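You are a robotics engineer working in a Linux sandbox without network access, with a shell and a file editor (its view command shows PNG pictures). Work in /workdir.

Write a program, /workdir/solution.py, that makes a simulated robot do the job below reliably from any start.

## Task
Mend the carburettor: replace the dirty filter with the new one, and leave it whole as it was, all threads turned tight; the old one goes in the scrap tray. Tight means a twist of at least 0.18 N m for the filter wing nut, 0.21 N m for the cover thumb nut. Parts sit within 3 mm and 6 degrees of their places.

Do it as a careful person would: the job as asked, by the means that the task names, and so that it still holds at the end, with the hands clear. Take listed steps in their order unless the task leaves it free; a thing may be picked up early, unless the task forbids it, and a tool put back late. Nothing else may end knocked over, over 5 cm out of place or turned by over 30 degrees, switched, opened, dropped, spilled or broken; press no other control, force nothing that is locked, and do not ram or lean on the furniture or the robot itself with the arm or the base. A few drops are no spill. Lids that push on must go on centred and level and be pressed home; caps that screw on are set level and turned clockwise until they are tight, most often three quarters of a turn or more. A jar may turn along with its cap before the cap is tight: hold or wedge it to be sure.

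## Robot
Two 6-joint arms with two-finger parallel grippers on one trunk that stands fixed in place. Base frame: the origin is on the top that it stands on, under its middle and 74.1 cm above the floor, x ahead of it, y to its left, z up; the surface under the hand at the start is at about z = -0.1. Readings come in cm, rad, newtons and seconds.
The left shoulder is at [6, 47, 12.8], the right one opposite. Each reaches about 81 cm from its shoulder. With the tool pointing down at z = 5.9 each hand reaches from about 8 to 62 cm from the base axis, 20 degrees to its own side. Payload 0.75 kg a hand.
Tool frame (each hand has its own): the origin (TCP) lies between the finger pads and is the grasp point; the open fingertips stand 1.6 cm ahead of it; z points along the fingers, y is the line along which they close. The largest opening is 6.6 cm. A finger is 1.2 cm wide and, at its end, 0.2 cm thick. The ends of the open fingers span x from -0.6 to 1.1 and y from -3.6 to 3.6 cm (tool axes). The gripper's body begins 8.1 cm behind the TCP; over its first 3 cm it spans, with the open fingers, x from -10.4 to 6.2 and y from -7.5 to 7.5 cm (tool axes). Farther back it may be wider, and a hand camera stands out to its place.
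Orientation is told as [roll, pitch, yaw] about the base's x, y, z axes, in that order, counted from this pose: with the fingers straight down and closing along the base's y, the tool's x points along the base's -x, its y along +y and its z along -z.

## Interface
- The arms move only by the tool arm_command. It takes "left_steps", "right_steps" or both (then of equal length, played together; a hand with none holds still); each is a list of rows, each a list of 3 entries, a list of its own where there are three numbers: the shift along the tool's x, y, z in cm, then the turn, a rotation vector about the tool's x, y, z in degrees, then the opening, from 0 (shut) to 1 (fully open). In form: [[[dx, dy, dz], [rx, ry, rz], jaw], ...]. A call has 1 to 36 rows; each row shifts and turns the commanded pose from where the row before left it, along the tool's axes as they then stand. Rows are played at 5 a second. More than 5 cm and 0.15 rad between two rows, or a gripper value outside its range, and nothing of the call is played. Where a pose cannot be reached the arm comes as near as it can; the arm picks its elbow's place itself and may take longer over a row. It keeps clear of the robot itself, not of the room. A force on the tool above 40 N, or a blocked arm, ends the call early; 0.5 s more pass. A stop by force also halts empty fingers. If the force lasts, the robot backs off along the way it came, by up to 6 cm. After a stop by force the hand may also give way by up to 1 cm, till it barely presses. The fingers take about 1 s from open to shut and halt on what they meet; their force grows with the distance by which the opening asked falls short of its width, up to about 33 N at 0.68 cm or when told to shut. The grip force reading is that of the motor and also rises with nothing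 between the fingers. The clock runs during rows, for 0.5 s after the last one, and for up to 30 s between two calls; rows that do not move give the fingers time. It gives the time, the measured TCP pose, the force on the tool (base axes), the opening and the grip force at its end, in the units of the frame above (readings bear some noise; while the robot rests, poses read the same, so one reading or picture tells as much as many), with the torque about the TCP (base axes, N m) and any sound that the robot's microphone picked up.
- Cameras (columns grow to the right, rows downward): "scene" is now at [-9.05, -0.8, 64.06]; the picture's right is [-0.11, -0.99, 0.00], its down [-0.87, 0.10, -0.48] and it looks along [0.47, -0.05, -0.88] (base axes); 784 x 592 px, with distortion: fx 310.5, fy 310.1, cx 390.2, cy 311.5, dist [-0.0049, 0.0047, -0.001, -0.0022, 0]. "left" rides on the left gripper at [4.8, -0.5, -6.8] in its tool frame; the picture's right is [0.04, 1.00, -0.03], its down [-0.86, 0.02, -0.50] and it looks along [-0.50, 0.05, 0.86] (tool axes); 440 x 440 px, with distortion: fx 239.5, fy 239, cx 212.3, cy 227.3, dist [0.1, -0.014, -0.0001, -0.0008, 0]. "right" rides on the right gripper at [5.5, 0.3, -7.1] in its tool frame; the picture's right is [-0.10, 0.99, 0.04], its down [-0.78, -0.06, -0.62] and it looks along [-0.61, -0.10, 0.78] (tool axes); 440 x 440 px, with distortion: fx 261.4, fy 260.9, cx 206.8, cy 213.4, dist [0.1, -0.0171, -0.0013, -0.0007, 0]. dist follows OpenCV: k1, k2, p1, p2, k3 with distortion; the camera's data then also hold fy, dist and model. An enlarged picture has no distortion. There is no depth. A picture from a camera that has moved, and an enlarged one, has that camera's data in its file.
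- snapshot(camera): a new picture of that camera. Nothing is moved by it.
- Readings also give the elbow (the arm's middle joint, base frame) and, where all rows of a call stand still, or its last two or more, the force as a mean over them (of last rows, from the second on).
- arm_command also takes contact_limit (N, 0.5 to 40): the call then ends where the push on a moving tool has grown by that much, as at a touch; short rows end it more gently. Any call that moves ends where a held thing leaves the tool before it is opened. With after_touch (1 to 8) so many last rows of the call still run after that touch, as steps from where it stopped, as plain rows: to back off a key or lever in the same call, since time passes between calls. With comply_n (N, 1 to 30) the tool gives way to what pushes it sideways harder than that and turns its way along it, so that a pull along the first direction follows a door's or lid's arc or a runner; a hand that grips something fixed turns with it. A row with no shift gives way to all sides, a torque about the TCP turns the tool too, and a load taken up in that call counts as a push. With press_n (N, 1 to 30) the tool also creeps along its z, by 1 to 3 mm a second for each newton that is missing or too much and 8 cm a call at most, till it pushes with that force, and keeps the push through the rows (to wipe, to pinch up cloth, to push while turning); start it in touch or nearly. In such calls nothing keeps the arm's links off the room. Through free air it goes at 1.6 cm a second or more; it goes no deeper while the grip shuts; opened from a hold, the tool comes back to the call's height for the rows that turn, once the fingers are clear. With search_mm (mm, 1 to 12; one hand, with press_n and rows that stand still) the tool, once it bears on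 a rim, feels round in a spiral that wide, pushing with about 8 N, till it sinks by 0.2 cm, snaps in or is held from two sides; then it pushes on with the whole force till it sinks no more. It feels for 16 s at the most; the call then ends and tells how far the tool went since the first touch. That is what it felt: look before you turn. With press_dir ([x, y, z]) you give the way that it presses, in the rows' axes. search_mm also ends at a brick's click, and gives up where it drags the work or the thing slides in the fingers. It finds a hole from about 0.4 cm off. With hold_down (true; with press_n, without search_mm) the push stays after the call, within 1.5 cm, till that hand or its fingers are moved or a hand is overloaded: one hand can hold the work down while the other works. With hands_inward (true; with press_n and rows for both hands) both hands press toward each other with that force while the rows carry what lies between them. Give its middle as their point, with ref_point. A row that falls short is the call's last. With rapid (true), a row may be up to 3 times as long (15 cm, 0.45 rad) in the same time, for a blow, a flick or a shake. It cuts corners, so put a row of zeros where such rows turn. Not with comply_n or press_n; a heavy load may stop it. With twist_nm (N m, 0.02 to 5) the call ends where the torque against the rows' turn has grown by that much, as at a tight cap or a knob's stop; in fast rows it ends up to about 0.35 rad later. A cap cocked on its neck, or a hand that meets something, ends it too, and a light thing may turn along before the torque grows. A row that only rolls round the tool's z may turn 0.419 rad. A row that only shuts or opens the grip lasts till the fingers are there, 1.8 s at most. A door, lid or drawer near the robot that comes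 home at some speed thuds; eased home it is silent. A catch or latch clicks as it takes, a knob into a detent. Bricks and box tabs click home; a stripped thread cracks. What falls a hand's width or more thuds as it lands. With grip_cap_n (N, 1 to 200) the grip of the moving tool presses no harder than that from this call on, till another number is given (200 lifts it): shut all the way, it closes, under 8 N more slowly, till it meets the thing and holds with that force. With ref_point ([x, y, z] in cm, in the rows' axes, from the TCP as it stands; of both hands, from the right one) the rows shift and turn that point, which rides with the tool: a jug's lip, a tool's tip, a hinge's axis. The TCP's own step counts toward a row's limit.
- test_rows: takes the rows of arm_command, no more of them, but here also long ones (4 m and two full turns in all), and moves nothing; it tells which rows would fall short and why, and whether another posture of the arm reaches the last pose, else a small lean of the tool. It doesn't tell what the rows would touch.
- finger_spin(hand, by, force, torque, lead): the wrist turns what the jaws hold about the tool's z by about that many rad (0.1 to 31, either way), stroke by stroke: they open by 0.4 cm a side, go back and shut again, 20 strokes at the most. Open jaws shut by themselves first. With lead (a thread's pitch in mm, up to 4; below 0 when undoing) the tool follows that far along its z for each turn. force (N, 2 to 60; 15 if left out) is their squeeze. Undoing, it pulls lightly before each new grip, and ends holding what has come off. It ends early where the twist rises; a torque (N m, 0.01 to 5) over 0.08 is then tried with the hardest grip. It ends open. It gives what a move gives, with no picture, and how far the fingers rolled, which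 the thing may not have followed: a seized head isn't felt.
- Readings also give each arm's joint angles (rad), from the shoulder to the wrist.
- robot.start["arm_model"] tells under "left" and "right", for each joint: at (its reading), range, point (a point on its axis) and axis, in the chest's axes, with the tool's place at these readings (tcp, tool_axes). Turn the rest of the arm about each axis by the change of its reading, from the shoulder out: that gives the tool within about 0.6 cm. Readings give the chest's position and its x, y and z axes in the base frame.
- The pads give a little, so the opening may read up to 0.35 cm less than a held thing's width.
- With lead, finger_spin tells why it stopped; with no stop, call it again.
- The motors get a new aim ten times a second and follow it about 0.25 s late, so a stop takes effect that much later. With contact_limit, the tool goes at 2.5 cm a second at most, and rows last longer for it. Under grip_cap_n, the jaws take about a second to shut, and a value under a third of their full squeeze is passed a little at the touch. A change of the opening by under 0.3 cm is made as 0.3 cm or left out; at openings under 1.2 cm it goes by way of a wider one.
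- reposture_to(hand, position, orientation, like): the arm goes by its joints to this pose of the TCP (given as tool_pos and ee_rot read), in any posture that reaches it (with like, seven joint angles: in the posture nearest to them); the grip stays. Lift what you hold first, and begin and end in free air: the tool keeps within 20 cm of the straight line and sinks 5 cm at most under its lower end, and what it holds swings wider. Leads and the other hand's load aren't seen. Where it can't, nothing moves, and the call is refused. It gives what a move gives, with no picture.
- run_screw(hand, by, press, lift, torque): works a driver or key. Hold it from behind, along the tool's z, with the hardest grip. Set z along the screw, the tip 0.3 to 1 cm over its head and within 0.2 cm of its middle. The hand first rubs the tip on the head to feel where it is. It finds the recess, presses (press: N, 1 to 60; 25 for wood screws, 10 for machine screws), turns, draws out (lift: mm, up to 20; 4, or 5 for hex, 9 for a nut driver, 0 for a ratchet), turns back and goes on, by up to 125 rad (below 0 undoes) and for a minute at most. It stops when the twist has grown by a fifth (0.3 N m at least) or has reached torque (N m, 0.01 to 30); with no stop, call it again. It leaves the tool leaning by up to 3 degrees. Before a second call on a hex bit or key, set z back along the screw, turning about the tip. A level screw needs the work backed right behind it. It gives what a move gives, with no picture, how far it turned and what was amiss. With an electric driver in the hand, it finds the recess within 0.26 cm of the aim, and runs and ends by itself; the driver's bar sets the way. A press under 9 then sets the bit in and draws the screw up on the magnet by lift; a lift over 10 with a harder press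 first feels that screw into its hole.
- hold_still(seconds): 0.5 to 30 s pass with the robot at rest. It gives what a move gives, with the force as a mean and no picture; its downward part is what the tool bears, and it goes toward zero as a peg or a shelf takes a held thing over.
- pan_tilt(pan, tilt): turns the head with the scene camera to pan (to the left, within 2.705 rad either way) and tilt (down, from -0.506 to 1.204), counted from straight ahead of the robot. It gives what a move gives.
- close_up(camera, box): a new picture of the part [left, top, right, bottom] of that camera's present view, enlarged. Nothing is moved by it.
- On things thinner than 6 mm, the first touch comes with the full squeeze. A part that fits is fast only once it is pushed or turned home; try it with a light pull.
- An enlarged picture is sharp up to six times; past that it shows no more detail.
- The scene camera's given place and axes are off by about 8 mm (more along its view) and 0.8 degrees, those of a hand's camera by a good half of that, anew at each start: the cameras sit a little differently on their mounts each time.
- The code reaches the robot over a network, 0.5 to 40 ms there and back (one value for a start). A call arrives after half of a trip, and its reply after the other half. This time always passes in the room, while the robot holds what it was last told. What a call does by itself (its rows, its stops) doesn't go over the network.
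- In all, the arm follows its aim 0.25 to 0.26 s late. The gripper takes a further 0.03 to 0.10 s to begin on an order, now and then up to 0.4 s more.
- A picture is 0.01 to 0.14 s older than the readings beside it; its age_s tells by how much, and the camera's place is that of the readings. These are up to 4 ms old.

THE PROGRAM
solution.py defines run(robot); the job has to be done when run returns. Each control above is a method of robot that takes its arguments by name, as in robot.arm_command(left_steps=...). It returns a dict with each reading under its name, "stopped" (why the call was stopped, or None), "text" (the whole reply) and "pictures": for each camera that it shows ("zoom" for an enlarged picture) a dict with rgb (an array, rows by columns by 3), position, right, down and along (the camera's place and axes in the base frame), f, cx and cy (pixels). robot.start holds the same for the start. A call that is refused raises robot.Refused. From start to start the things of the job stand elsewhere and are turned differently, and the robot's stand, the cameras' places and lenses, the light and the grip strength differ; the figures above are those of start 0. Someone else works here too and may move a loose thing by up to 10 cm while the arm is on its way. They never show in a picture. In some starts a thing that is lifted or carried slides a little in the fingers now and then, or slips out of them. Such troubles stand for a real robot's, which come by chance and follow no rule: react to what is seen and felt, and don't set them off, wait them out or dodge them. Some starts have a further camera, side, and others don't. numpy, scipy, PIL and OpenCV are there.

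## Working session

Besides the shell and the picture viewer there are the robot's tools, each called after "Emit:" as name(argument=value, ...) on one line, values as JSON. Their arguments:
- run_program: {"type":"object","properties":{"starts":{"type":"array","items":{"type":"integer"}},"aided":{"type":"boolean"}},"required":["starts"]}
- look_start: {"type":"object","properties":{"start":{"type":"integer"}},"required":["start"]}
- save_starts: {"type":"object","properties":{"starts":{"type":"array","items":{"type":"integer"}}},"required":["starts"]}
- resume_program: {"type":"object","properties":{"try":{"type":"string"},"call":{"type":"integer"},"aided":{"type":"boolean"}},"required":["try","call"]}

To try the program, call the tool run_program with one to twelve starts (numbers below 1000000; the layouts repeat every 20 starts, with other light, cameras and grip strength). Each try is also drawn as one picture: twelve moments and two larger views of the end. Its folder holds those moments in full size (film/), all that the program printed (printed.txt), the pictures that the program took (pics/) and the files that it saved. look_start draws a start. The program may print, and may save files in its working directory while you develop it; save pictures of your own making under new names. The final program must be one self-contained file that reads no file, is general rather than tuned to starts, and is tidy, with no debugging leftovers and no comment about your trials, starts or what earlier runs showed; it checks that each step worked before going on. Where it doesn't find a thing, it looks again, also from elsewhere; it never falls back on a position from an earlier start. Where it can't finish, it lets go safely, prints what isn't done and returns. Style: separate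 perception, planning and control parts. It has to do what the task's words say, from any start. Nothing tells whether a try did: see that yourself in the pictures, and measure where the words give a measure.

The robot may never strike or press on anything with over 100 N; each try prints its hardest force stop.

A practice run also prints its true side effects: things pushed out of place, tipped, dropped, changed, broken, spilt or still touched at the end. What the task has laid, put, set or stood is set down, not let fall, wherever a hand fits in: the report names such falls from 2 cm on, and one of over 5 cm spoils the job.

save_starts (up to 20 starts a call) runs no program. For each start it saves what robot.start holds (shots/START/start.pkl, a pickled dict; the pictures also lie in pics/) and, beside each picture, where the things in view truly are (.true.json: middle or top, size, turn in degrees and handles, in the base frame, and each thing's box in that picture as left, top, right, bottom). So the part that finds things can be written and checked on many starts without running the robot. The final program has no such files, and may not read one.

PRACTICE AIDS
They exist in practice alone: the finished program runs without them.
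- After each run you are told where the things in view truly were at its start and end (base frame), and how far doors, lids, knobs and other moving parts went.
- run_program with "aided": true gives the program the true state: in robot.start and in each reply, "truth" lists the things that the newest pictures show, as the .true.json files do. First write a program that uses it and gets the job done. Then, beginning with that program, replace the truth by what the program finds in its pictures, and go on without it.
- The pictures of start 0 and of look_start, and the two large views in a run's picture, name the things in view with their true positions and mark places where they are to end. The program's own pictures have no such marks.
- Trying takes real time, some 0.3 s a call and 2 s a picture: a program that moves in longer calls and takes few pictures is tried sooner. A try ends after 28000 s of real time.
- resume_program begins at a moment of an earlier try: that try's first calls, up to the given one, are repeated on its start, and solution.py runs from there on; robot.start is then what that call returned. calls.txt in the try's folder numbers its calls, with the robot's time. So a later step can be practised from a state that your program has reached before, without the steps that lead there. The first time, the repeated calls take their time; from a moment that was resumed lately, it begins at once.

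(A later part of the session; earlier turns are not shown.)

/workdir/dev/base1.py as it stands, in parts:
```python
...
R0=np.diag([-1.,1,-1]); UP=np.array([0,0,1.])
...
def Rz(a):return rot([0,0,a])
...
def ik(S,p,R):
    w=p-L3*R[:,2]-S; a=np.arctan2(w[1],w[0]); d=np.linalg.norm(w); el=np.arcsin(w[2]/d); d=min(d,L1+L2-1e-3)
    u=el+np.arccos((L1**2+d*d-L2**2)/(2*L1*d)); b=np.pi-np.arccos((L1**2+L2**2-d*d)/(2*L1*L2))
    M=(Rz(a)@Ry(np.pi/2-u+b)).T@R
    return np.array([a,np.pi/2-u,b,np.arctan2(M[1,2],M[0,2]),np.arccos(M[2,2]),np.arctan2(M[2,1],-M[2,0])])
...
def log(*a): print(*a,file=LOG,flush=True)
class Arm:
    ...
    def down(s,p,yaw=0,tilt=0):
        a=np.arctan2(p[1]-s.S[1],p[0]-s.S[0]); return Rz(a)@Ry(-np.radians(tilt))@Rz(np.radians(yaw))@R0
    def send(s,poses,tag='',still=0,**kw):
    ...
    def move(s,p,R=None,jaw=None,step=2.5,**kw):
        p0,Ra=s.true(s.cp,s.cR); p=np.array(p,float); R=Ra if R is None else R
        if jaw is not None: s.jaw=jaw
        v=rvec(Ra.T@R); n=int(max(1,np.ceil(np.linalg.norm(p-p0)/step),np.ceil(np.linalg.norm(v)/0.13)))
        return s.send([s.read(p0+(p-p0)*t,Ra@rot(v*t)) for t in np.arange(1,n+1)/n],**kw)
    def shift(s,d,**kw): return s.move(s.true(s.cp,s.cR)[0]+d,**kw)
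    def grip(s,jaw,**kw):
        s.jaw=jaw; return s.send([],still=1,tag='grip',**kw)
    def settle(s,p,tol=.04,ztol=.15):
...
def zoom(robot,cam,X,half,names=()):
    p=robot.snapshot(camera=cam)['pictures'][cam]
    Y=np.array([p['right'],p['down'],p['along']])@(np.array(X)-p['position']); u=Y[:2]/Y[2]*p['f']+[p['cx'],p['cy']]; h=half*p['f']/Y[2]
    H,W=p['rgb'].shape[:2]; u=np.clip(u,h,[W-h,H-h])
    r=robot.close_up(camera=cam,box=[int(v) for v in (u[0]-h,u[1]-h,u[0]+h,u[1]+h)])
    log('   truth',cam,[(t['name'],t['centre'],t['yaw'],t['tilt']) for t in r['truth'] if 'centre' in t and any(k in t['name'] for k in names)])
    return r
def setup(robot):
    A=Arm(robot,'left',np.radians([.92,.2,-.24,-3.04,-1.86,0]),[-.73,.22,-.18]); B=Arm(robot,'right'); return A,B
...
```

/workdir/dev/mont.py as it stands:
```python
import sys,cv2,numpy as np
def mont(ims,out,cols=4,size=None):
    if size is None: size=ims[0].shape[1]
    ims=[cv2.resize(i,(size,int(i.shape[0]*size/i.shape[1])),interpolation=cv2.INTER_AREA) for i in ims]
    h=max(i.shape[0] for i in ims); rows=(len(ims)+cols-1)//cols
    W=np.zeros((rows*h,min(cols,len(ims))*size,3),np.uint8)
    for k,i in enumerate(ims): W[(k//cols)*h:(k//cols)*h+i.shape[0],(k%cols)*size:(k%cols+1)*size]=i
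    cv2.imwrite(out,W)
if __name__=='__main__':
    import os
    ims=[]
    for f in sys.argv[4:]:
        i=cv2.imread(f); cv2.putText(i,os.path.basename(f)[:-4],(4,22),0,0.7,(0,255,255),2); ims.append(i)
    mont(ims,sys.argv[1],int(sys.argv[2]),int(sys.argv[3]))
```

View /tmp/a.png

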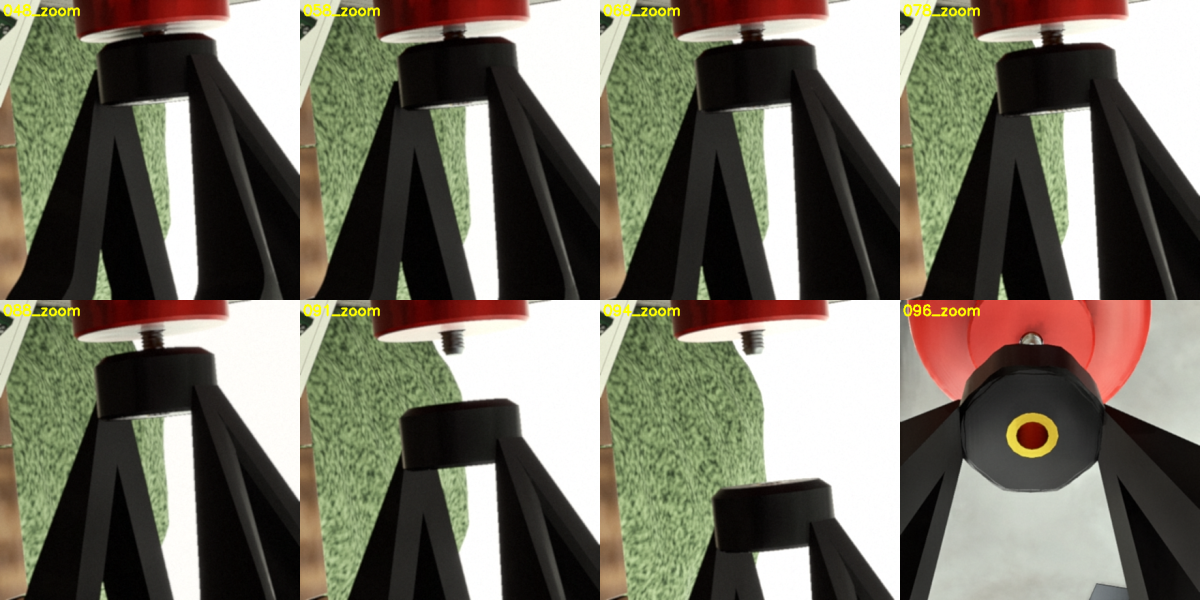

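```bash
cd /workdir; tail -3 runs/008_start0/calls.txt; cat >> dev/base1.py <<'EOF'
def roll(A,deg,rise=0,step=20,**kw):
    n=int(np.ceil(abs(deg)/step)); p,R=A.cp,A.cR
    return A.send([(p+UP*rise*t,R@Rz(np.radians(deg)*t)) for t in np.arange(1,n+1)/n],tag='roll',**kw)
def q6(A): return np.degrees(ik(A.S,A.cp,A.cR)[5])
PN=np.array([27,25,0.]);PC=np.array([15,22,0.]);PW=np.array([30,33,0.])
EOF
cat dev/base1.py > solution.py; cat >> solution.py <<'EOF'
def run(robot):
    A,B=setup(robot)
    A.move(PN+[0,0,24],A.down(PN)); A.move(PN+[0,0,3.2],still=2)
    zoom(robot,'scene',PN+[0,0,1],6,['thumb'])
    for i in range(9):
        A.shift([0,0,-.25],tag='down')
    zoom(robot,'left',A.rp-[0,0,1],3,['thumb'])
    A.shift([0,0,.6]); A.grip(.7); A.move(PN+[0,0,6],step=1); A.grip(1)
    zoom(robot,'left',A.rp-[0,0,4],4,['thumb'])
    A.move(PN+[0,0,24]); A.move(C+[0,0,23],A.down(C),still=2); A.settle(C+[0,0,23],.1,.3)
    zoom(robot,'left',A.rp-[0,0,5],6,['cover'])
    A.shift([0,0,-3],step=.5);A.settle(C+[0,0,20],.1,.3);A.shift([0,0,-1.7],step=.5);A.settle(C+[0,0,18.2],.08,.15)
    zoom(robot,'right',C+[0,0,18],5,['cover'])
    A.grip(0,grip_cap_n=25)
    zoom(robot,'left',A.rp-[0,0,1],5,['cover'])
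    for i in range(6):
        A.shift([0,0,2],step=.5,tag='lift')
        if i in(1,4): zoom(robot,'right',C+[0,0,18],12,['cover'])
    zoom(robot,'right',C+[0,0,20],12,['cover','dirty','wing'])
    A.move(PC+[0,0,30.5],A.down(PC)); A.move(PC+[0,0,10.6],still=2)
    for i in range(8):
        A.shift([0,0,-.25],tag='down')
    zoom(robot,'left',A.rp-[0,0,1],5,['cover'])
    A.shift([0,0,.6]); A.grip(1); A.move(PC+[0,0,14],step=1)
    zoom(robot,'left',A.rp-[0,0,5],7,['cover'])
    zoom(robot,'scene',C+[0,0,13],8,['dirty','wing'])
    r=zoom(robot,'right',C+[0,0,16.5],3.5,['dirty','wing']); log(r['truth'])
    A.move(PC+[0,0,24]); A.move(C+[0,0,22],A.down(C),still=2); A.settle(C+[0,0,22],.1,.3)
    zoom(robot,'left',A.rp-[0,0,7],6,['wing'])
EOF
```

```text
79 91.3 s close_up
80 91.3 s snapshot
81 91.3 s close_up
```

Emit:
resume_program(try="008_start0", call=77, aided=true)

```text
start 0: the program ran to its end; ended at 155 s after 84 calls; force stops 0; side effects: none; picture: runs/009_start0/film.png
truly, at the start (base frame, cm): new filter middle [17.5, 2.0, 2.8], turned 49.0 degrees; filter cover middle [30.7, 7.7, 13.3], turned -93.0 degrees; cover thumb nut middle [30.7, 7.7, 18.8], turned 178.0 degrees; scrap tray top [23.3, -22.6, 0.3], turned -91.0 degrees; leaflet middle [47.5, 7.2, 13.2], turned -96.0 degrees; scrap tray middle [23.3, -22.6, 1.5], turned -91.0 degrees
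truly, at the end (base frame, cm): new filter middle [17.5, 2.0, 2.8], turned 49.0 degrees; filter cover middle [15.2, 21.3, 4.5], turned -106.0 degrees; filter wing nut middle [30.7, 7.7, 15.4], turned -93.0 degrees; cover thumb nut middle [27.0, 24.5, 0.7], turned -23.0 degrees; dirty filter middle [30.7, 7.7, 11.6], turned -93.0 degrees; scrap tray top [23.3, -22.6, 0.3], turned -91.0 degrees; leaflet middle [47.5, 7.2, 13.2], turned -96.0 degrees; scrap tray middle [23.3, -22.6, 1.5], turned -91.0 degrees
```

```bash
cd /workdir; D=$(ls -d runs/* | tail -1); echo $D; grep -v ^settle $D/log.txt | cut -c1-900; grep arm_command $D/calls.txt | tail -1; python3 dev/mont.py /tmp/a.png 5 310 $(ls $D/pics/*zoom.png | tail -15)
```

```text
runs/009_start0
       t=95.8 p=[26.91 24.53 23.78] z=[-0.01 -0.2 ] yaw=-45 e=[-0.08 -0.47 -0.22] F=[3.5, -6.5, 1.3] Mz=0.09 gap=2.86 gf=25.2  
       t=98.5 p=[27.04 24.56  3.52] z=[ 0.48 -0.86] yaw=-46 e=[ 0.03 -0.44  0.3 ] F=[1.1, -0.4, 2.6] Mz=-0.03 gap=2.86 gf=25.5  
   truth scene [('cover thumb nut', [26.8, 24.8, 1.8], -23.0, 1)]
down   t=99.2 p=[27.07 24.54  3.29] z=[ 0.37 -0.89] yaw=-46 e=[ 0.06 -0.47  0.32] F=[0.6, 0.1, 3.9] Mz=-0.08 gap=2.86 gf=25.1  
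down   t=100.0 p=[27.11 24.5   3.02] z=[ 0.39 -0.88] yaw=-46 e=[ 0.1 -0.5  0.3] F=[1.0, 0.0, 2.5] Mz=-0.01 gap=2.86 gf=25.0  
down   t=100.7 p=[27.1  24.53  2.76] z=[ 0.4  -0.86] yaw=-46 e=[ 0.09 -0.48  0.3 ] F=[1.6, -0.4, 1.1] Mz=0.0 gap=2.86 gf=26.0  
down   t=101.4 p=[27.13 24.53  2.51] z=[ 0.41 -0.85] yaw=-46 e=[ 0.12 -0.47  0.3 ] F=[0.7, -0.3, 3.2] Mz=-0.04 gap=2.86 gf=25.7  
down   t=102.1 p=[27.13 24.53  2.51] z=[ 0.41 -0.85] yaw=-46 e=[ 0.13 -0.47  0.55] F=[-0.5, 0.9, 7.6] Mz=-0.03 gap=2.86 gf=25.0  
down   t=102.8 p=[27.16 24.51  2.49] z=[ 0.49 -0.93] yaw=-46 e=[ 0.16 -0.48  0.77] F=[-2.4, 2.7, 11.7] Mz=-0.01 gap=2.86 gf=25.8  
down   t=103.5 p=[27.16 24.47  2.47] z=[ 0.65 -1.09] yaw=-45 e=[ 0.16 -0.52  1.  ] F=[-2.3, 2.8, 19.7] Mz=-0.03 gap=2.86 gf=25.5  
down   t=104.3 p=[27.21 24.43  2.46] z=[ 0.77 -1.21] yaw=-45 e=[ 0.21 -0.57  1.24] F=[-5.5, 6.7, 26.1] Mz=0.1 gap=2.86 gf=25.1  
down   t=105.0 p=[27.25 24.36  2.41] z=[ 1.01 -1.45] yaw=-45 e=[ 0.25 -0.63  1.44] F=[-4.8, 6.5, 27.2] Mz=0.1 gap=2.86 gf=25.4  
   truth left [('cover thumb nut', [27.0, 24.6, 0.7], -23.0, 0)]
       t=105.7 p=[27.26 24.35  2.4 ] z=[ 1.01 -1.45] yaw=-45 e=[ 0.25 -0.65  0.83] F=[-3.7, 5.0, 17.4] Mz=0.12 gap=2.86 gf=24.7  
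grip   t=106.6 p=[27.11 24.46  1.84] z=[ 0.36 -0.9 ] yaw=-46 e=[ 0.1  -0.54  0.28] F=[1.0, -1.4, 1.3] Mz=0.0 gap=4.66 gf=0.0  
       t=108.2 p=[26.73 24.86  5.49] z=[-0.56 -0.04] yaw=-46 e=[-0.28 -0.14 -0.51] F=[-0.9, -0.2, -3.8] Mz=0.05 gap=4.66 gf=0.0  
grip   t=109.1 p=[26.76 24.88  5.58] z=[-0.49  0.19] yaw=-46 e=[-0.24 -0.12 -0.41] F=[-0.1, 0.4, -4.4] Mz=-0.05 gap=6.57 gf=0.1  
   truth left [('cover thumb nut', [27.0, 24.5, 0.7], -23.0, 0)]
       t=111.2 p=[26.74 24.91 23.22] z=[-0.43  0.12] yaw=-46 e=[-0.25 -0.09 -0.78] F=[1.0, -0.8, -3.2] Mz=-0.04 gap=6.57 gf=0.1  
       t=113.7 p=[30.83  7.93 23.07] z=[-0.05 -0.08] yaw=-57 e=[0.12 0.23 0.07] F=[-5.0, 7.9, -4.4] Mz=0.12 gap=6.57 gf=0.1  
   truth left [('filter cover', [30.7, 7.7, 13.3], -93.0, 0), ('cover thumb nut', [27.0, 24.5, 0.7], -23.0, 0)]
       t=118.3 p=[30.65  7.41 19.81] z=[-0.88  0.4 ] yaw=-57 e=[ 0.29 -0.23 -0.19] F=[4.1, -5.2, 3.0] Mz=-0.05 gap=6.57 gf=0.1  
       t=123.2 p=[30.88  7.51 18.58] z=[0.01 0.32] yaw=-58 e=[ 0.03 -0.41 -0.65] F=[5.5, -9.2, 1.4] Mz=0.02 gap=6.57 gf=0.0  
   truth right [('filter cover', [30.7, 7.7, 13.3], -93.0, 0), ('cover thumb nut', [27.0, 24.5, 0.7], -23.0, 0)]
grip   t=126.3 p=[30.67  7.8  18.33] z=[-0.15  0.56] yaw=-58 e=[ 0.06 -0.35 -0.59] F=[4.6, -8.5, 2.3] Mz=0.01 gap=3.88 gf=22.2  
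   truth left [('filter cover', [30.7, 7.8, 13.3], -93.0, 0), ('cover thumb nut', [27.0, 24.5, 0.7], -23.0, 0)]
lift   t=127.7 p=[30.57  7.97 19.97] z=[-0.33  1.07] yaw=-58 e=[-0.04 -0.17 -0.94] F=[-1.2, 0.9, -4.3] Mz=0.04 gap=3.88 gf=21.9  
lift   t=129.0 p=[30.54  8.05 22.3 ] z=[-0.09  0.75] yaw=-58 e=[-0.06 -0.09 -0.62] F=[-2.7, 4.5, -4.7] Mz=0.1 gap=3.88 gf=22.0  
   truth right [('filter cover', [30.6, 8.0, 17.3], -93.0, 0), ('cover thumb nut', [27.0, 24.5, 0.7], -23.0, 0)]
lift   t=130.3 p=[30.48  8.16 24.92] z=[0.23 0.14] yaw=-58 e=[-0.13  0.03 -0.01] F=[-6.9, 8.0, -7.1] Mz=0.09 gap=3.88 gf=21.9  
lift   t=131.7 p=[30.46  8.18 27.01] z=[ 0.35 -0.12] yaw=-58 e=[-0.14  0.04  0.08] F=[-5.8, 8.9, -6.2] Mz=-0.03 gap=3.88 gf=21.7  
lift   t=133.0 p=[30.42  8.23 28.98] z=[0.29 0.06] yaw=-58 e=[-0.19  0.1   0.05] F=[-6.1, 9.9, -7.4] Mz=-0.04 gap=3.88 gf=21.4  
   truth right [('filter cover', [30.5, 8.1, 24.0], -93.0, 1), ('cover thumb nut', [27.0, 24.5, 0.7], -23.0, 0)]
lift   t=134.3 p=[30.38  8.08 31.01] z=[ 0.15 -0.24] yaw=-58 e=[-0.22 -0.05  0.07] F=[-5.6, 9.0, -7.3] Mz=-0.1 gap=3.88 gf=21.9  
   truth right [('filter cover', [30.4, 8.0, 26.0], -94.0, 1), ('filter wing nut', [30.7, 7.7, 15.4], -93.0, 0), ('cover thumb nut', [27.0, 24.5, 0.7], -23.0, 0), ('dirty filter', [30.7, 7.7, 11.6], -93.0, 0)]
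       t=136.6 p=[15.09 21.69 30.41] z=[ 0.21 -0.43] yaw=-70 e=[ 0.09 -0.31 -0.09] F=[3.3, -3.8, 2.9] Mz=-0.1 gap=3.88 gf=21.8  
       t=139.2 p=[15.06 21.58 11.04] z=[ 0.52 -0.78] yaw=-70 e=[ 0.06 -0.42  0.44] F=[-0.1, 0.2, 1.8] Mz=0.02 gap=3.88 gf=22.4  
down   t=139.9 p=[15.08 21.53 10.75] z=[ 0.53 -0.78] yaw=-70 e=[ 0.08 -0.47  0.4 ] F=[-0.6, 0.3, 2.0] Mz=-0.02 gap=3.88 gf=22.1  
down   t=140.6 p=[15.04 21.6  10.44] z=[ 0.52 -0.72] yaw=-70 e=[ 0.04 -0.4   0.33] F=[0.5, 0.3, 2.5] Mz=0.01 gap=3.88 gf=21.8  
down   t=141.3 p=[15.06 21.6  10.17] z=[ 0.57 -0.82] yaw=-70 e=[ 0.06 -0.41  0.31] F=[-0.3, 0.3, 1.9] Mz=-0.02 gap=3.88 gf=21.5  
down   t=142.0 p=[15.06 21.63  9.93] z=[ 0.57 -0.77] yaw=-70 e=[ 0.06 -0.38  0.32] F=[-0.1, -0.9, 1.9] Mz=-0.01 gap=3.88 gf=21.6  
down   t=142.7 p=[15.04 21.59  9.72] z=[ 0.57 -0.76] yaw=-70 e=[ 0.04 -0.42  0.36] F=[0.7, -0.4, 3.9] Mz=-0.05 gap=3.88 gf=22.3  
down   t=143.4 p=[15.12 21.37  9.61] z=[ 0.73 -1.32] yaw=-70 e=[ 0.12 -0.64  0.49] F=[1.0, -0.5, 6.6] Mz=-0.04 gap=3.86 gf=21.8  
down   t=144.1 p=[15.15 21.35  9.59] z=[ 0.8  -1.35] yaw=-70 e=[ 0.15 -0.65  0.72] F=[1.0, 1.4, 13.1] Mz=-0.05 gap=3.86 gf=21.7  
down   t=144.9 p=[15.17 21.3   9.54] z=[ 0.9  -1.62] yaw=-70 e=[ 0.17 -0.71  0.92] F=[0.2, 2.1, 18.2] Mz=-0.02 gap=3.86 gf=22.4  
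   truth left [('filter cover', [15.2, 21.2, 4.5], -106.0, 0), ('cover thumb nut', [27.0, 24.5, 0.7], -23.0, 0)]
       t=145.6 p=[15.12 21.36  9.55] z=[ 0.85 -1.33] yaw=-70 e=[ 0.12 -0.65  0.33] F=[0.6, -1.4, 4.6] Mz=-0.05 gap=3.86 gf=21.5  
grip   t=146.7 p=[15.1  21.47  9.51] z=[ 0.72 -1.14] yaw=-70 e=[ 0.1  -0.54  0.3 ] F=[1.5, -0.7, 0.1] Mz=-0.05 gap=6.57 gf=0.0  
       t=148.2 p=[14.93 22.03 13.57] z=[0.23 0.34] yaw=-70 e=[-0.07  0.02 -0.42] F=[1.4, -0.1, -3.9] Mz=-0.03 gap=6.57 gf=0.0  
   truth left [('filter cover', [15.2, 21.3, 4.5], -106.0, 0), ('cover thumb nut', [27.0, 24.5, 0.7], -23.0, 0)]
   truth scene [('filter wing nut', [30.7, 7.7, 15.4], -93.0, 0), ('dirty filter', [30.7, 7.7, 11.6], -93.0, 0)]
   truth right [('filter wing nut', [30.7, 7.7, 15.4], -93.0, 0), ('dirty filter', [30.7, 7.7, 11.6], -93.0, 0)]
[{'name': 'new filter', 'centre': [17.5, 2.0, 2.8], 'size': [5.6, 5.6, 5.8], 'yaw': 49.0, 'tilt': 0, 'foot_top_z': [-0.1, 5.7]}, {'name': 'filter cover', 'centre': [15.2, 21.3, 4.5], 'size': [8.6, 8.6, 9.2], 'yaw': -106.0, 'tilt': 0, 'foot_top_z': [-0.1, 9.1]}, {'name': 'filter wing nut', 'centre': [30.7, 7.7, 15.4], 'size': [3.8, 1.6, 1.7], 'yaw': -93.0, 'tilt': 0, 'foot_top_z': [14.5, 16.2]}, {'name': 'cover thumb nut', 'centre': [27.0, 24.5, 0.7], 'size': [3.2, 3.2, 1.6], 'yaw': -23.0, 'tilt': 0, 'foot_top_z': [-0.1, 1.5]}, {'name': 'dirty filter', 'centre': [30.7, 7.7, 11.6], 'size': [5.6, 5.6, 5.8], 'yaw': -93.0, 'tilt': 0, 'foot_top_z': [8.7, 14.5]}, {'name': 'scrap tray', 'top': [23.3, -22.6, 0.3], 'size': [12.0, 10.0], 'yaw': -91.0}, {'name': 'scrap tray', 'centre': [23.3, -22.6, 1.5], 'size': [13.0, 11.0, 3.2], 'yaw': -91.0, 'tilt': 0, 'foot_top_z': [-0.1, 3.1]}, {'name': 'leafl
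       t=149.6 p=[14.85 21.93 23.36] z=[0.05 0.37] yaw=-70 e=[-0.14 -0.07 -0.63] F=[-0.3, -0.2, -2.7] Mz=-0.01 gap=6.57 gf=0.0  
       t=152.3 p=[30.67  7.53 22.1 ] z=[ 0.19 -0.11] yaw=-58 e=[-0.03 -0.17  0.1 ] F=[-2.5, 3.3, -1.5] Mz=-0.09 gap=6.57 gf=0.1  
   truth left [('filter wing nut', [30.7, 7.7, 15.4], -93.0, 0)]
159 155.4 s arm_command
```

View /tmp/a.png

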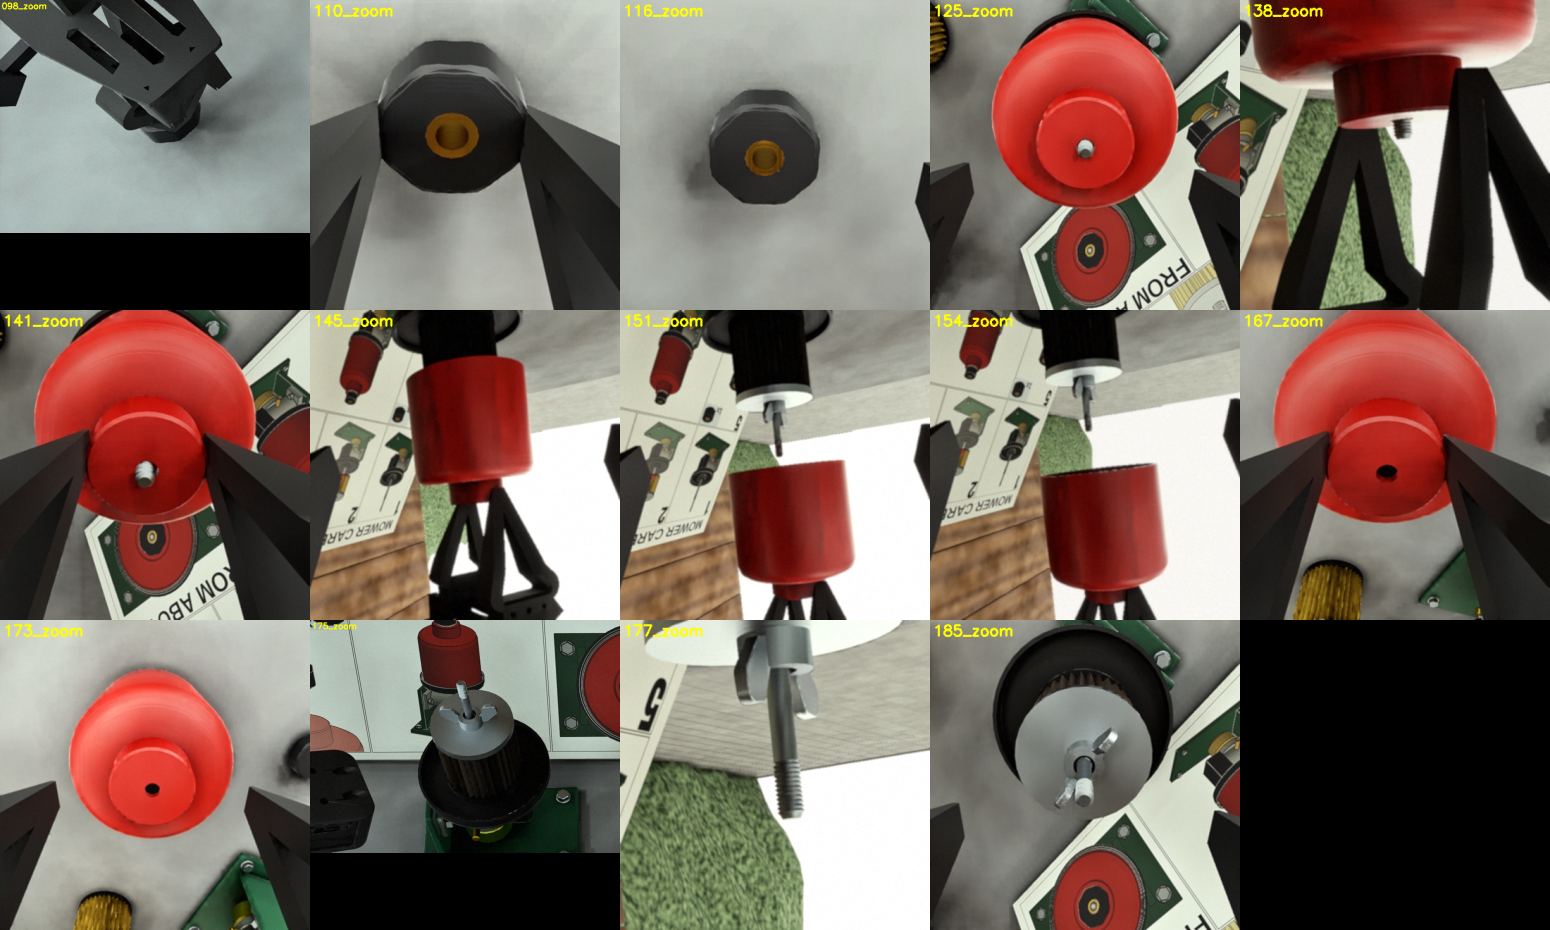

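```bash
cd /workdir; cat dev/base1.py > solution.py; cat >> solution.py <<'EOF'
def run(robot):
    A,B=setup(robot)
    Rw=Rz(np.radians(-93))@R0
    A.move(C+[0,0,21],Rw,jaw=.5); A.settle(C+[0,0,21],.1,.3)
    A.shift([0,0,-2.5],step=.5);A.settle(C+[0,0,18.5],.1,.3);A.shift([0,0,-2.0],step=.5);A.settle(C+[0,0,16.3],.06,.1)
    zoom(robot,'right',C+[0,0,16.5],3,['wing'])
    zoom(robot,'left',A.rp-[0,0,1],3)
    A.grip(0,grip_cap_n=30)
    zoom(robot,'right',C+[0,0,16.5],3,['wing'])
    zoom(robot,'left',A.rp-[0,0,1],3)
    roll(A,-150-q6(A)); zoom(robot,'right',C+[0,0,16.5],3,['wing'])
    for i in range(10):
        z=A.p[2]
        A.grip(.8); roll(A,180); A.grip(0); roll(A,-180,rise=.05)
        zoom(robot,'left',A.rp-[0,0,1],3,['wing'])
        z=A.p[2]; A.shift([0,0,1.0],step=.3,tag='pull'); 
        if A.p[2]>z+.3: break
        A.shift([0,0,-1.0],step=.3)
    for i in range(4):
        A.shift([0,0,1.1],step=.3)
        zoom(robot,'right',C+[0,0,17.5],4,['wing'])
    zoom(robot,'left',A.rp-[0,0,1],3,['wing'])
EOF
```

```text
(no output)
```

Emit:
resume_program(try="009_start0", call=159, aided=true)

```text
start 0: the program ran to its end; ended at 274 s after 117 calls; force stops 1, the hardest at 40 N; side effects: af base is still touched; picture: runs/010_start0/film.png
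truly, at the start (base frame, cm): new filter middle [17.5, 2.0, 2.8], turned 49.0 degrees; filter cover middle [30.7, 7.7, 13.3], turned -93.0 degrees; cover thumb nut middle [30.7, 7.7, 18.8], turned 178.0 degrees; scrap tray top [23.3, -22.6, 0.3], turned -91.0 degrees; leaflet middle [47.5, 7.2, 13.2], turned -96.0 degrees; scrap tray middle [23.3, -22.6, 1.5], turned -91.0 degrees
truly, at the end (base frame, cm): new filter middle [17.5, 2.0, 2.8], turned 49.0 degrees; filter cover middle [15.2, 21.3, 4.5], turned -106.0 degrees; filter wing nut middle [30.7, 7.7, 16.1], turned 87.0 degrees; cover thumb nut middle [26.8, 24.6, 0.7], turned -23.0 degrees; dirty filter middle [30.7, 7.7, 11.6], turned -93.0 degrees; scrap tray top [23.3, -22.6, 0.3], turned -91.0 degrees; leaflet middle [47.5, 7.2, 13.2], turned -96.0 degrees; scrap tray middle [23.3, -22.6, 1.5], turned -91.0 degrees
```

```bash
cd /workdir; D=$(ls -d runs/* | tail -1); echo $D; grep -v ^settle $D/log.txt | grep -v "gap=5" | cut -c1-200; grep arm_command $D/calls.txt | tail -1; python3 dev/mont.py /tmp/a.png 4 390 $(ls $D/pics/*zoom.png | head -5) $(ls $D/pics/*zoom.png | tail -3)
```

```text
runs/010_start0
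       t=157.1 p=[30.72  7.57 20.96] z=[-0.07  0.22] yaw=-92 e=[ 0.02 -0.13 -0.04] F=[2.9, -6.9, 2.3] Mz=0.1 gap=3.26 gf=0.1  
       t=161.5 p=[30.83  7.51 18.67] z=[0.01 0.3 ] yaw=-93 e=[-0.01 -0.07 -0.4 ] F=[5.5, -6.7, 2.3] Mz=0.1 gap=3.26 gf=0.1  
       t=164.9 p=[30.7   7.7  16.62] z=[-0.24  0.83] yaw=-93 e=[ 0.02 -0.04 -0.44] F=[4.9, -8.1, 2.5] Mz=0.05 gap=3.26 gf=0.0  
   truth right [('filter wing nut', [30.7, 7.7, 15.4], -93.0, 0)]
   truth left []
grip   t=166.6 p=[30.68  7.71 16.32] z=[-0.24  0.83] yaw=-93 e=[-0.   -0.04 -0.49] F=[2.8, -5.1, -0.2] Mz=0.11 gap=1.47 gf=32.2  
   truth right [('filter wing nut', [30.7, 7.7, 15.4], -93.0, 0)]
   truth left []
roll   t=169.2 p=[30.69  7.49 16.37] z=[-0.16  0.14] yaw=92 e=[ 0.01 -0.26 -0.45] F=[4.7, -8.9, 1.5] Mz=-0.13 gap=1.39 gf=33.2  
   truth right [('filter wing nut', [30.7, 7.7, 15.4], 66.0, 0)]
grip   t=174.1 p=[30.7   7.83 16.33] z=[-0.38  0.9 ] yaw=-87 e=[ 0.02  0.08 -0.48] F=[0.7, -0.7, 0.3] Mz=0.04 gap=1.39 gf=33.3  
roll   t=176.4 p=[30.71  7.46 16.38] z=[-0.27 -0.1 ] yaw=92 e=[ 0.02 -0.29 -0.5 ] F=[3.3, -6.0, -0.8] Mz=-0.11 gap=1.39 gf=33.0  
   truth left [('filter wing nut', [30.7, 7.7, 15.5], -114.0, 0)]
pull   t=177.8 p=[30.73  7.44 16.39] z=[-0.48  0.3 ] yaw=92 e=[ 0.04 -0.31 -1.48] F=[-0.3, -0.5, -20.0] Mz=-0.17 gap=1.39 gf=33.2  
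       t=179.1 p=[30.72  7.45 16.38] z=[-0.48  0.3 ] yaw=92 e=[ 0.03 -0.3  -0.49] F=[6.2, -11.3, 2.6] Mz=-0.05 gap=1.39 gf=33.0  
grip   t=183.8 p=[30.69  7.75 16.25] z=[-0.44  0.95] yaw=-87 e=[ 0.01  0.   -0.61] F=[4.0, -6.4, 1.3] Mz=0.05 gap=1.39 gf=32.9  
roll   t=186.1 p=[30.7   7.48 16.29] z=[-0.44  0.18] yaw=92 e=[ 0.01 -0.27 -0.63] F=[2.7, -3.9, -0.3] Mz=-0.11 gap=1.39 gf=32.7  
   truth left [('filter wing nut', [30.7, 7.7, 15.6], 66.0, 0)]
pull   t=187.5 p=[30.72  7.56 16.44] z=[-0.61  0.7 ] yaw=92 e=[ 0.04 -0.19 -1.47] F=[-0.5, 0.9, -19.4] Mz=-0.09 gap=1.39 gf=33.1  
       t=188.8 p=[30.71  7.57 16.45] z=[-0.49  0.65] yaw=92 e=[ 0.03 -0.18 -0.46] F=[5.8, -9.9, 2.3] Mz=-0.03 gap=1.39 gf=32.8  
grip   t=193.5 p=[30.72  7.85 16.33] z=[-0.67  0.94] yaw=-87 e=[ 0.04  0.1  -0.58] F=[4.7, -7.4, 1.7] Mz=0.06 gap=1.39 gf=32.9  
roll   t=195.8 p=[30.71  7.4  16.39] z=[-0.16  0.13] yaw=92 e=[ 0.03 -0.35 -0.58] F=[3.9, -5.8, 0.8] Mz=-0.12 gap=1.39 gf=32.9  
   truth left [('filter wing nut', [30.7, 7.7, 15.6], -113.0, 0)]
pull   t=197.2 p=[30.72  7.39 16.4 ] z=[-0.49  0.59] yaw=92 e=[ 0.04 -0.36 -1.56] F=[-0.3, 0.2, -17.9] Mz=-0.15 gap=1.39 gf=32.7  
       t=198.5 p=[30.72  7.4  16.39] z=[-0.5   0.59] yaw=93 e=[ 0.04 -0.35 -0.57] F=[6.8, -12.0, 0.5] Mz=-0.11 gap=1.39 gf=33.3  
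grip   t=203.2 p=[30.69  7.87 16.4 ] z=[-0.57  1.23] yaw=-87 e=[ 0.01  0.12 -0.55] F=[2.2, -4.1, 1.5] Mz=0.03 gap=1.39 gf=33.2  
roll   t=205.5 p=[30.68  7.37 16.5 ] z=[-0.15  0.13] yaw=92 e=[-0.   -0.38 -0.52] F=[2.9, -6.2, -6.1] Mz=-0.11 gap=1.39 gf=32.4  
   truth left [('filter wing nut', [30.7, 7.7, 15.7], 67.0, 0)]
pull   t=206.9 p=[30.7   7.36 16.5 ] z=[-0.37  0.54] yaw=92 e=[ 0.02 -0.39 -1.51] F=[-0.3, -1.1, -21.1] Mz=-0.16 gap=1.39 gf=33.1  
       t=208.2 p=[30.7   7.37 16.5 ] z=[-0.39  0.54] yaw=93 e=[ 0.02 -0.38 -0.51] F=[7.1, -11.8, 0.7] Mz=-0.07 gap=1.39 gf=33.1  
grip   t=213.1 p=[30.73  7.8  16.45] z=[-0.49  1.  ] yaw=-87 e=[ 0.05  0.05 -0.56] F=[4.5, -6.7, 1.5] Mz=0.07 gap=1.39 gf=33.4  
roll   t=215.4 p=[30.71  7.49 16.53] z=[-0.34  0.19] yaw=92 e=[ 0.02 -0.26 -0.54] F=[1.8, -4.8, -9.1] Mz=-0.1 gap=1.39 gf=33.2  
   truth left [('filter wing nut', [30.7, 7.7, 15.7], -113.0, 0)]
pull   t=216.8 p=[30.69  7.5  16.6 ] z=[-0.62  0.7 ] yaw=93 e=[ 0.01 -0.25 -1.46] F=[-0.3, 0.0, -19.4] Mz=-0.05 gap=1.39 gf=33.4  
       t=218.1 p=[30.69  7.52 16.6 ] z=[-0.62  0.7 ] yaw=93 e=[ 0.01 -0.23 -0.46] F=[5.9, -12.0, 0.8] Mz=-0.13 gap=1.39 gf=32.3  
grip   t=223.2 p=[30.7   7.89 16.64] z=[-0.44  1.01] yaw=-87 e=[ 0.02  0.14 -0.42] F=[2.1, -3.4, -0.5] Mz=0.1 gap=1.39 gf=33.1  
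roll   t=225.5 p=[30.7   7.36 16.69] z=[-0.16 -0.09] yaw=92 e=[ 0.01 -0.39 -0.43] F=[-1.0, 0.3, -4.4] Mz=-0.17 gap=1.39 gf=32.7  
   truth left [('filter wing nut', [30.7, 7.7, 15.8], 67.0, 0)]
pull   t=226.9 p=[30.71  7.35 16.69] z=[-0.49  0.53] yaw=92 e=[ 0.03 -0.4  -1.42] F=[-0.4, -2.2, -15.7] Mz=-0.08 gap=1.39 gf=32.5  
       t=228.2 p=[30.71  7.36 16.69] z=[-0.5   0.59] yaw=92 e=[ 0.03 -0.39 -0.42] F=[6.1, -10.9, 0.8] Mz=-0.13 gap=1.39 gf=33.0  
grip   t=232.9 p=[30.71  7.75 16.68] z=[-0.46  0.9 ] yaw=-87 e=[ 0.03  0.   -0.43] F=[2.8, -5.2, 0.4] Mz=0.09 gap=1.39 gf=32.9  
roll   t=235.3 p=[30.69  7.5  16.75] z=[-0.34  0.3 ] yaw=92 e=[ 0.01 -0.25 -0.42] F=[3.8, -5.2, -0.9] Mz=-0.12 gap=1.39 gf=32.7  
   truth left [('filter wing nut', [30.7, 7.7, 15.9], -113.0, 0)]
pull   t=236.7 p=[30.69  7.52 16.79] z=[-0.72  0.81] yaw=92 e=[ 0.01 -0.23 -1.37] F=[-0.7, 1.5, -16.6] Mz=-0.09 gap=1.39 gf=32.7  
       t=238.0 p=[30.69  7.54 16.79] z=[-0.61  0.7 ] yaw=92 e=[ 0.01 -0.21 -0.37] F=[7.5, -11.7, 1.7] Mz=-0.13 gap=1.39 gf=32.8  
grip   t=242.9 p=[30.71  7.88 16.77] z=[-0.57  1.11] yaw=-87 e=[ 0.03  0.13 -0.38] F=[-0.4, 1.6, -0.7] Mz=0.13 gap=1.39 gf=33.1  
roll   t=245.3 p=[30.7   7.37 16.81] z=[-0.04  0.08] yaw=92 e=[ 0.02 -0.38 -0.41] F=[2.6, -5.5, -2.2] Mz=-0.1 gap=1.39 gf=33.4  
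   truth left [('filter wing nut', [30.7, 7.7, 15.9], 67.0, 0)]
pull   t=246.6 p=[30.71  7.36 16.82] z=[-0.38  0.59] yaw=92 e=[ 0.03 -0.39 -1.39] F=[-0.5, 0.4, -15.5] Mz=-0.15 gap=1.39 gf=32.6  
       t=247.9 p=[30.71  7.37 16.81] z=[-0.39  0.6 ] yaw=93 e=[ 0.03 -0.38 -0.4 ] F=[6.2, -9.9, -0.3] Mz=-0.13 gap=1.39 gf=33.3  
grip   t=252.9 p=[30.7   7.78 16.89] z=[-0.56  1.23] yaw=-87 e=[ 0.02  0.03 -0.31] F=[0.2, -0.3, -0.3] Mz=0.14 gap=1.39 gf=33.0  
roll   t=255.3 p=[30.7   7.47 16.96] z=[-0.36  0.3 ] yaw=92 e=[ 0.02 -0.28 -0.31] F=[2.4, -5.8, -0.6] Mz=-0.1 gap=1.39 gf=33.0  
   truth left [('filter wing nut', [30.7, 7.7, 16.0], -112.0, 0)]
pull   t=256.6 p=[30.71  7.47 16.99] z=[-0.63  0.82] yaw=93 e=[ 0.03 -0.28 -1.27] F=[-1.1, 0.9, -16.9] Mz=-0.05 gap=1.39 gf=33.2  
       t=257.9 p=[30.71  7.48 16.99] z=[-0.5   0.59] yaw=93 e=[ 0.03 -0.27 -0.27] F=[6.6, -10.7, 0.6] Mz=-0.07 gap=1.39 gf=33.5  
grip   t=263.0 p=[30.69  7.82 16.93] z=[-0.56  1.23] yaw=-87 e=[ 0.01  0.07 -0.32] F=[-0.6, -0.4, 0.8] Mz=0.09 gap=1.39 gf=33.2  
roll   t=265.4 p=[30.7   7.43 16.98] z=[-0.18  0.2 ] yaw=92 e=[ 0.02 -0.32 -0.34] F=[5.0, -8.2, -0.9] Mz=-0.13 gap=1.39 gf=33.1  
   truth left [('filter wing nut', [30.7, 7.7, 16.1], 68.0, 0)]
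pull   t=266.7 p=[30.7   7.45 17.12] z=[-0.62  0.87] yaw=92 e=[ 0.02 -0.3  -1.19] F=[-1.5, 1.7, -21.0] Mz=-0.1 gap=1.39 gf=32.8  
       t=268.0 p=[30.7   7.47 17.12] z=[-0.51  0.82] yaw=92 e=[ 0.02 -0.28 -0.19] F=[5.7, -10.1, 2.3] Mz=-0.1 gap=1.39 gf=32.9  
       t=269.3 p=[30.7   7.47 17.15] z=[-0.63  0.87] yaw=93 e=[ 0.02 -0.28 -1.26] F=[-0.8, 1.6, -20.5] Mz=-0.09 gap=1.39 gf=32.8  
   truth right [('filter wing nut', [30.7, 7.7, 16.1], 69.0, 0)]
       t=270.7 p=[30.72  7.63 17.48] z=[-1.14  2.  ] yaw=93 e=[ 0.04 -0.12 -2.01] F=[-4.0, 4.4, -28.6] Mz=0.02 gap=0.52 gf=32.9  
   truth right [('filter wing nut', [30.7, 7.7, 16.1], 87.0, 0)]
       t=272.4 p=[30.74  7.62 17.51] z=[-1.69  2.89] yaw=92 e=[ 0.06 -0.12 -3.07] F=[-1.7, 2.5, -3.7] Mz=-0.11 gap=0.52 gf=32.9 stopped in row 4 (left hand): the force on the tool passed its limit at 
   truth right [('filter wing nut', [30.7, 7.7, 16.1], 87.0, 0)]
       t=273.7 p=[30.75  7.61 17.5 ] z=[-1.95  3.45] yaw=92 e=[ 0.01 -0.02 -1.1 ] F=[-4.7, 8.0, -16.7] Mz=-0.09 gap=0.53 gf=32.8  stops so far: 1, the hardest at 40 N
   truth right [('filter wing nut', [30.7, 7.7, 16.1], 87.0, 0)]
   truth left [('filter wing nut', [30.7, 7.7, 16.1], 87.0, 0)]
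272 273.7 s arm_command
```

View /tmp/a.png

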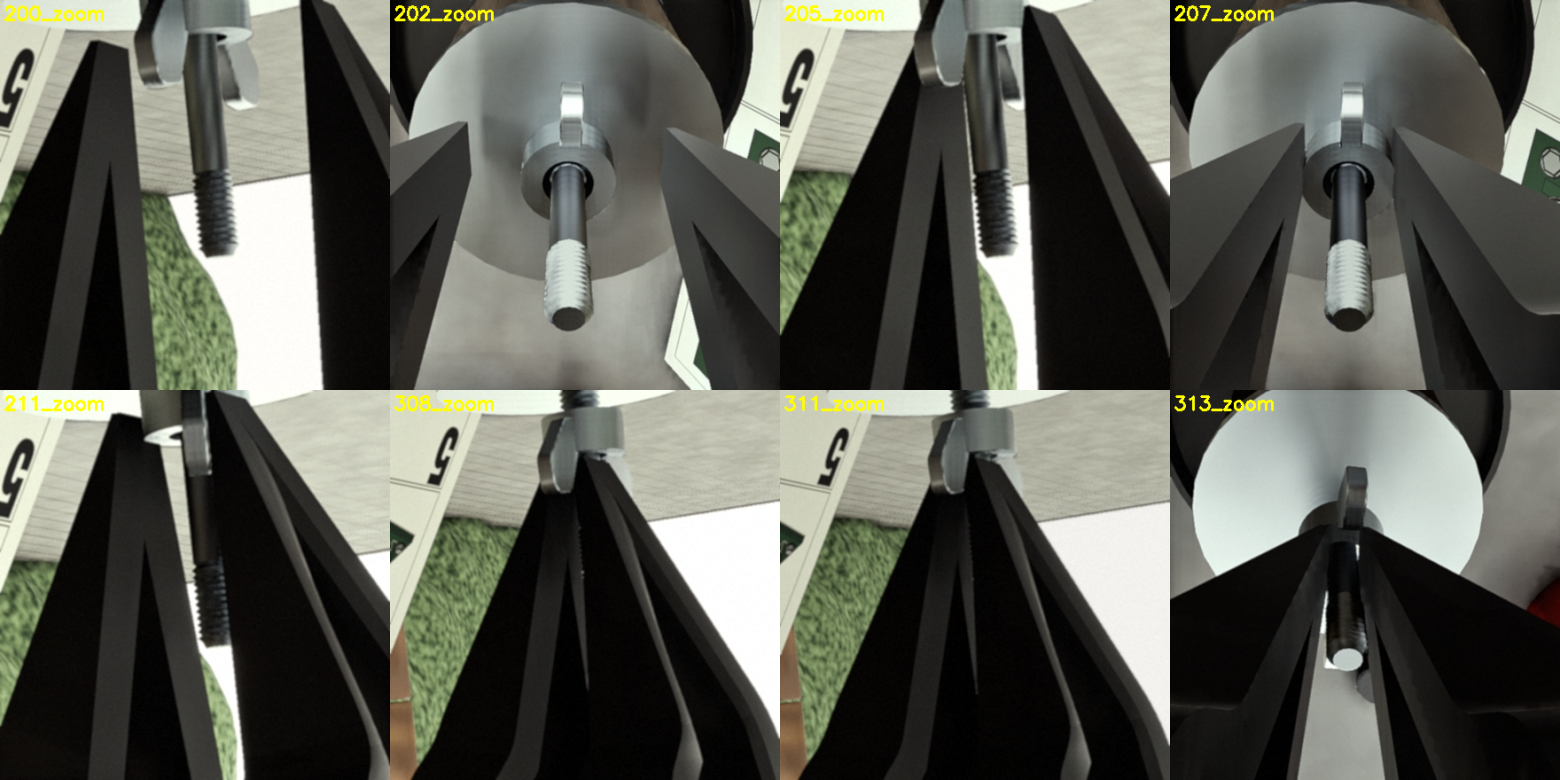

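```bash
cd /workdir; grep " 268.0 s" runs/010_start0/calls.txt; cat dev/base1.py > solution.py; cat >> solution.py <<'EOF'
def down(A,n=12):
    z0=A.r['left_ft_force'][2]
    for i in range(n):
        A.shift([0,0,-.25],tag='settle')
        if A.r['left_ft_force'][2]>z0+4.5: break
    log('touch',A.p,A.r['left_ft_force'])
def run(robot):
    A,B=setup(robot); A.cp=A.rp-[0.02,-0.28,-0.19]
    roll(A,26)
    for i in range(10):
        A.grip(.8); roll(A,180-26*(i==0)); A.grip(0); roll(A,-180,rise=.05)
        zoom(robot,'left',A.rp-[0,0,1],3,['wing'])
        z=A.p[2]; A.shift([0,0,1.0],step=.3,tag='pull'); 
        if A.p[2]>z+.3: break
        A.shift([0,0,-1.0],step=.3)
    for i in range(4):
        A.shift([0,0,.9],step=.3)
        zoom(robot,'right',C+[0,0,17.5],4,['wing'])
    zoom(robot,'left',A.rp-[0,0,1],3,['wing'])
    A.move(C+[0,0,23]); roll(A,100);zoom(robot,'right',C+[0,0,21.5],3,['wing']); roll(A,50); A.move(PW+[0,0,23],A.down(PW)); A.move(PW+[0,0,3.0],still=2); down(A)
    A.grip(.7); A.move(PW+[0,0,6],step=1); A.grip(1)
    zoom(robot,'left',A.rp-[0,0,5],3,['wing'])
    A.move(PW+[0,0,23]); A.move(C+[0,0,22],A.down(C),still=2); A.settle(C+[0,0,22],.1,.3)
    zoom(robot,'left',A.rp-[0,0,7],6,['dirty'])
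    A.shift([0,0,-5],step=.7);A.settle(C+[0,0,17],.1,.3);A.shift([0,0,-2.8],step=.5);A.settle(C+[0,0,14],.08,.15)
    A.grip(0,grip_cap_n=15)
    zoom(robot,'right',C+[0,0,14],5,['dirty']); zoom(robot,'left',A.rp,5,['dirty'])
    for i in range(6):
        A.shift([0,0,2],step=.5,tag='lift')
    zoom(robot,'right',C+[0,0,18],10,['dirty']); zoom(robot,'left',A.rp,5,['dirty'])
    PD=np.array([8,14,0.])
    A.move(PD+[0,0,26],A.down(PD)); A.move(PD+[0,0,6.2],still=2); down(A)
    A.grip(1); A.move(PD+[0,0,12],step=1); zoom(robot,'left',A.rp-[0,0,6],5,['dirty'])
    zoom(robot,'scene',C+[0,0,13],8);zoom(robot,'right',C+[0,0,13],8)
    A.move(PD+[0,0,24]); A.move(C+[0,0,22],A.down(C),still=2); A.settle(C+[0,0,22],.1,.3)
    zoom(robot,'left',A.rp-[0,0,8],6)
EOF
```

```text
262 268.0 s arm_command
```

Emit:
resume_program(try="010_start0", call=262, aided=true)

```text
start 0: the program ran to its end; ended at 365 s after 113 calls; force stops 0; side effects: none; picture: runs/011_start0/film.png
truly, at the start (base frame, cm): new filter middle [17.5, 2.0, 2.8], turned 49.0 degrees; filter cover middle [30.7, 7.7, 13.3], turned -93.0 degrees; cover thumb nut middle [30.7, 7.7, 18.8], turned 178.0 degrees; scrap tray top [23.3, -22.6, 0.3], turned -91.0 degrees; leaflet middle [47.5, 7.2, 13.2], turned -96.0 degrees; scrap tray middle [23.3, -22.6, 1.5], turned -91.0 degrees
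truly, at the end (base frame, cm): new filter middle [17.5, 2.0, 2.8], turned 49.0 degrees; filter cover middle [15.2, 21.3, 4.5], turned -106.0 degrees; filter wing nut middle [30.0, 32.8, 0.8], turned 127.0 degrees; cover thumb nut middle [26.8, 24.6, 0.7], turned -23.0 degrees; dirty filter middle [8.1, 13.4, 2.8], turned -123.0 degrees; scrap tray top [23.3, -22.6, 0.3], turned -91.0 degrees; leaflet middle [47.5, 7.2, 13.2], turned -96.0 degrees; scrap tray middle [23.3, -22.6, 1.5], turned -91.0 degrees
```

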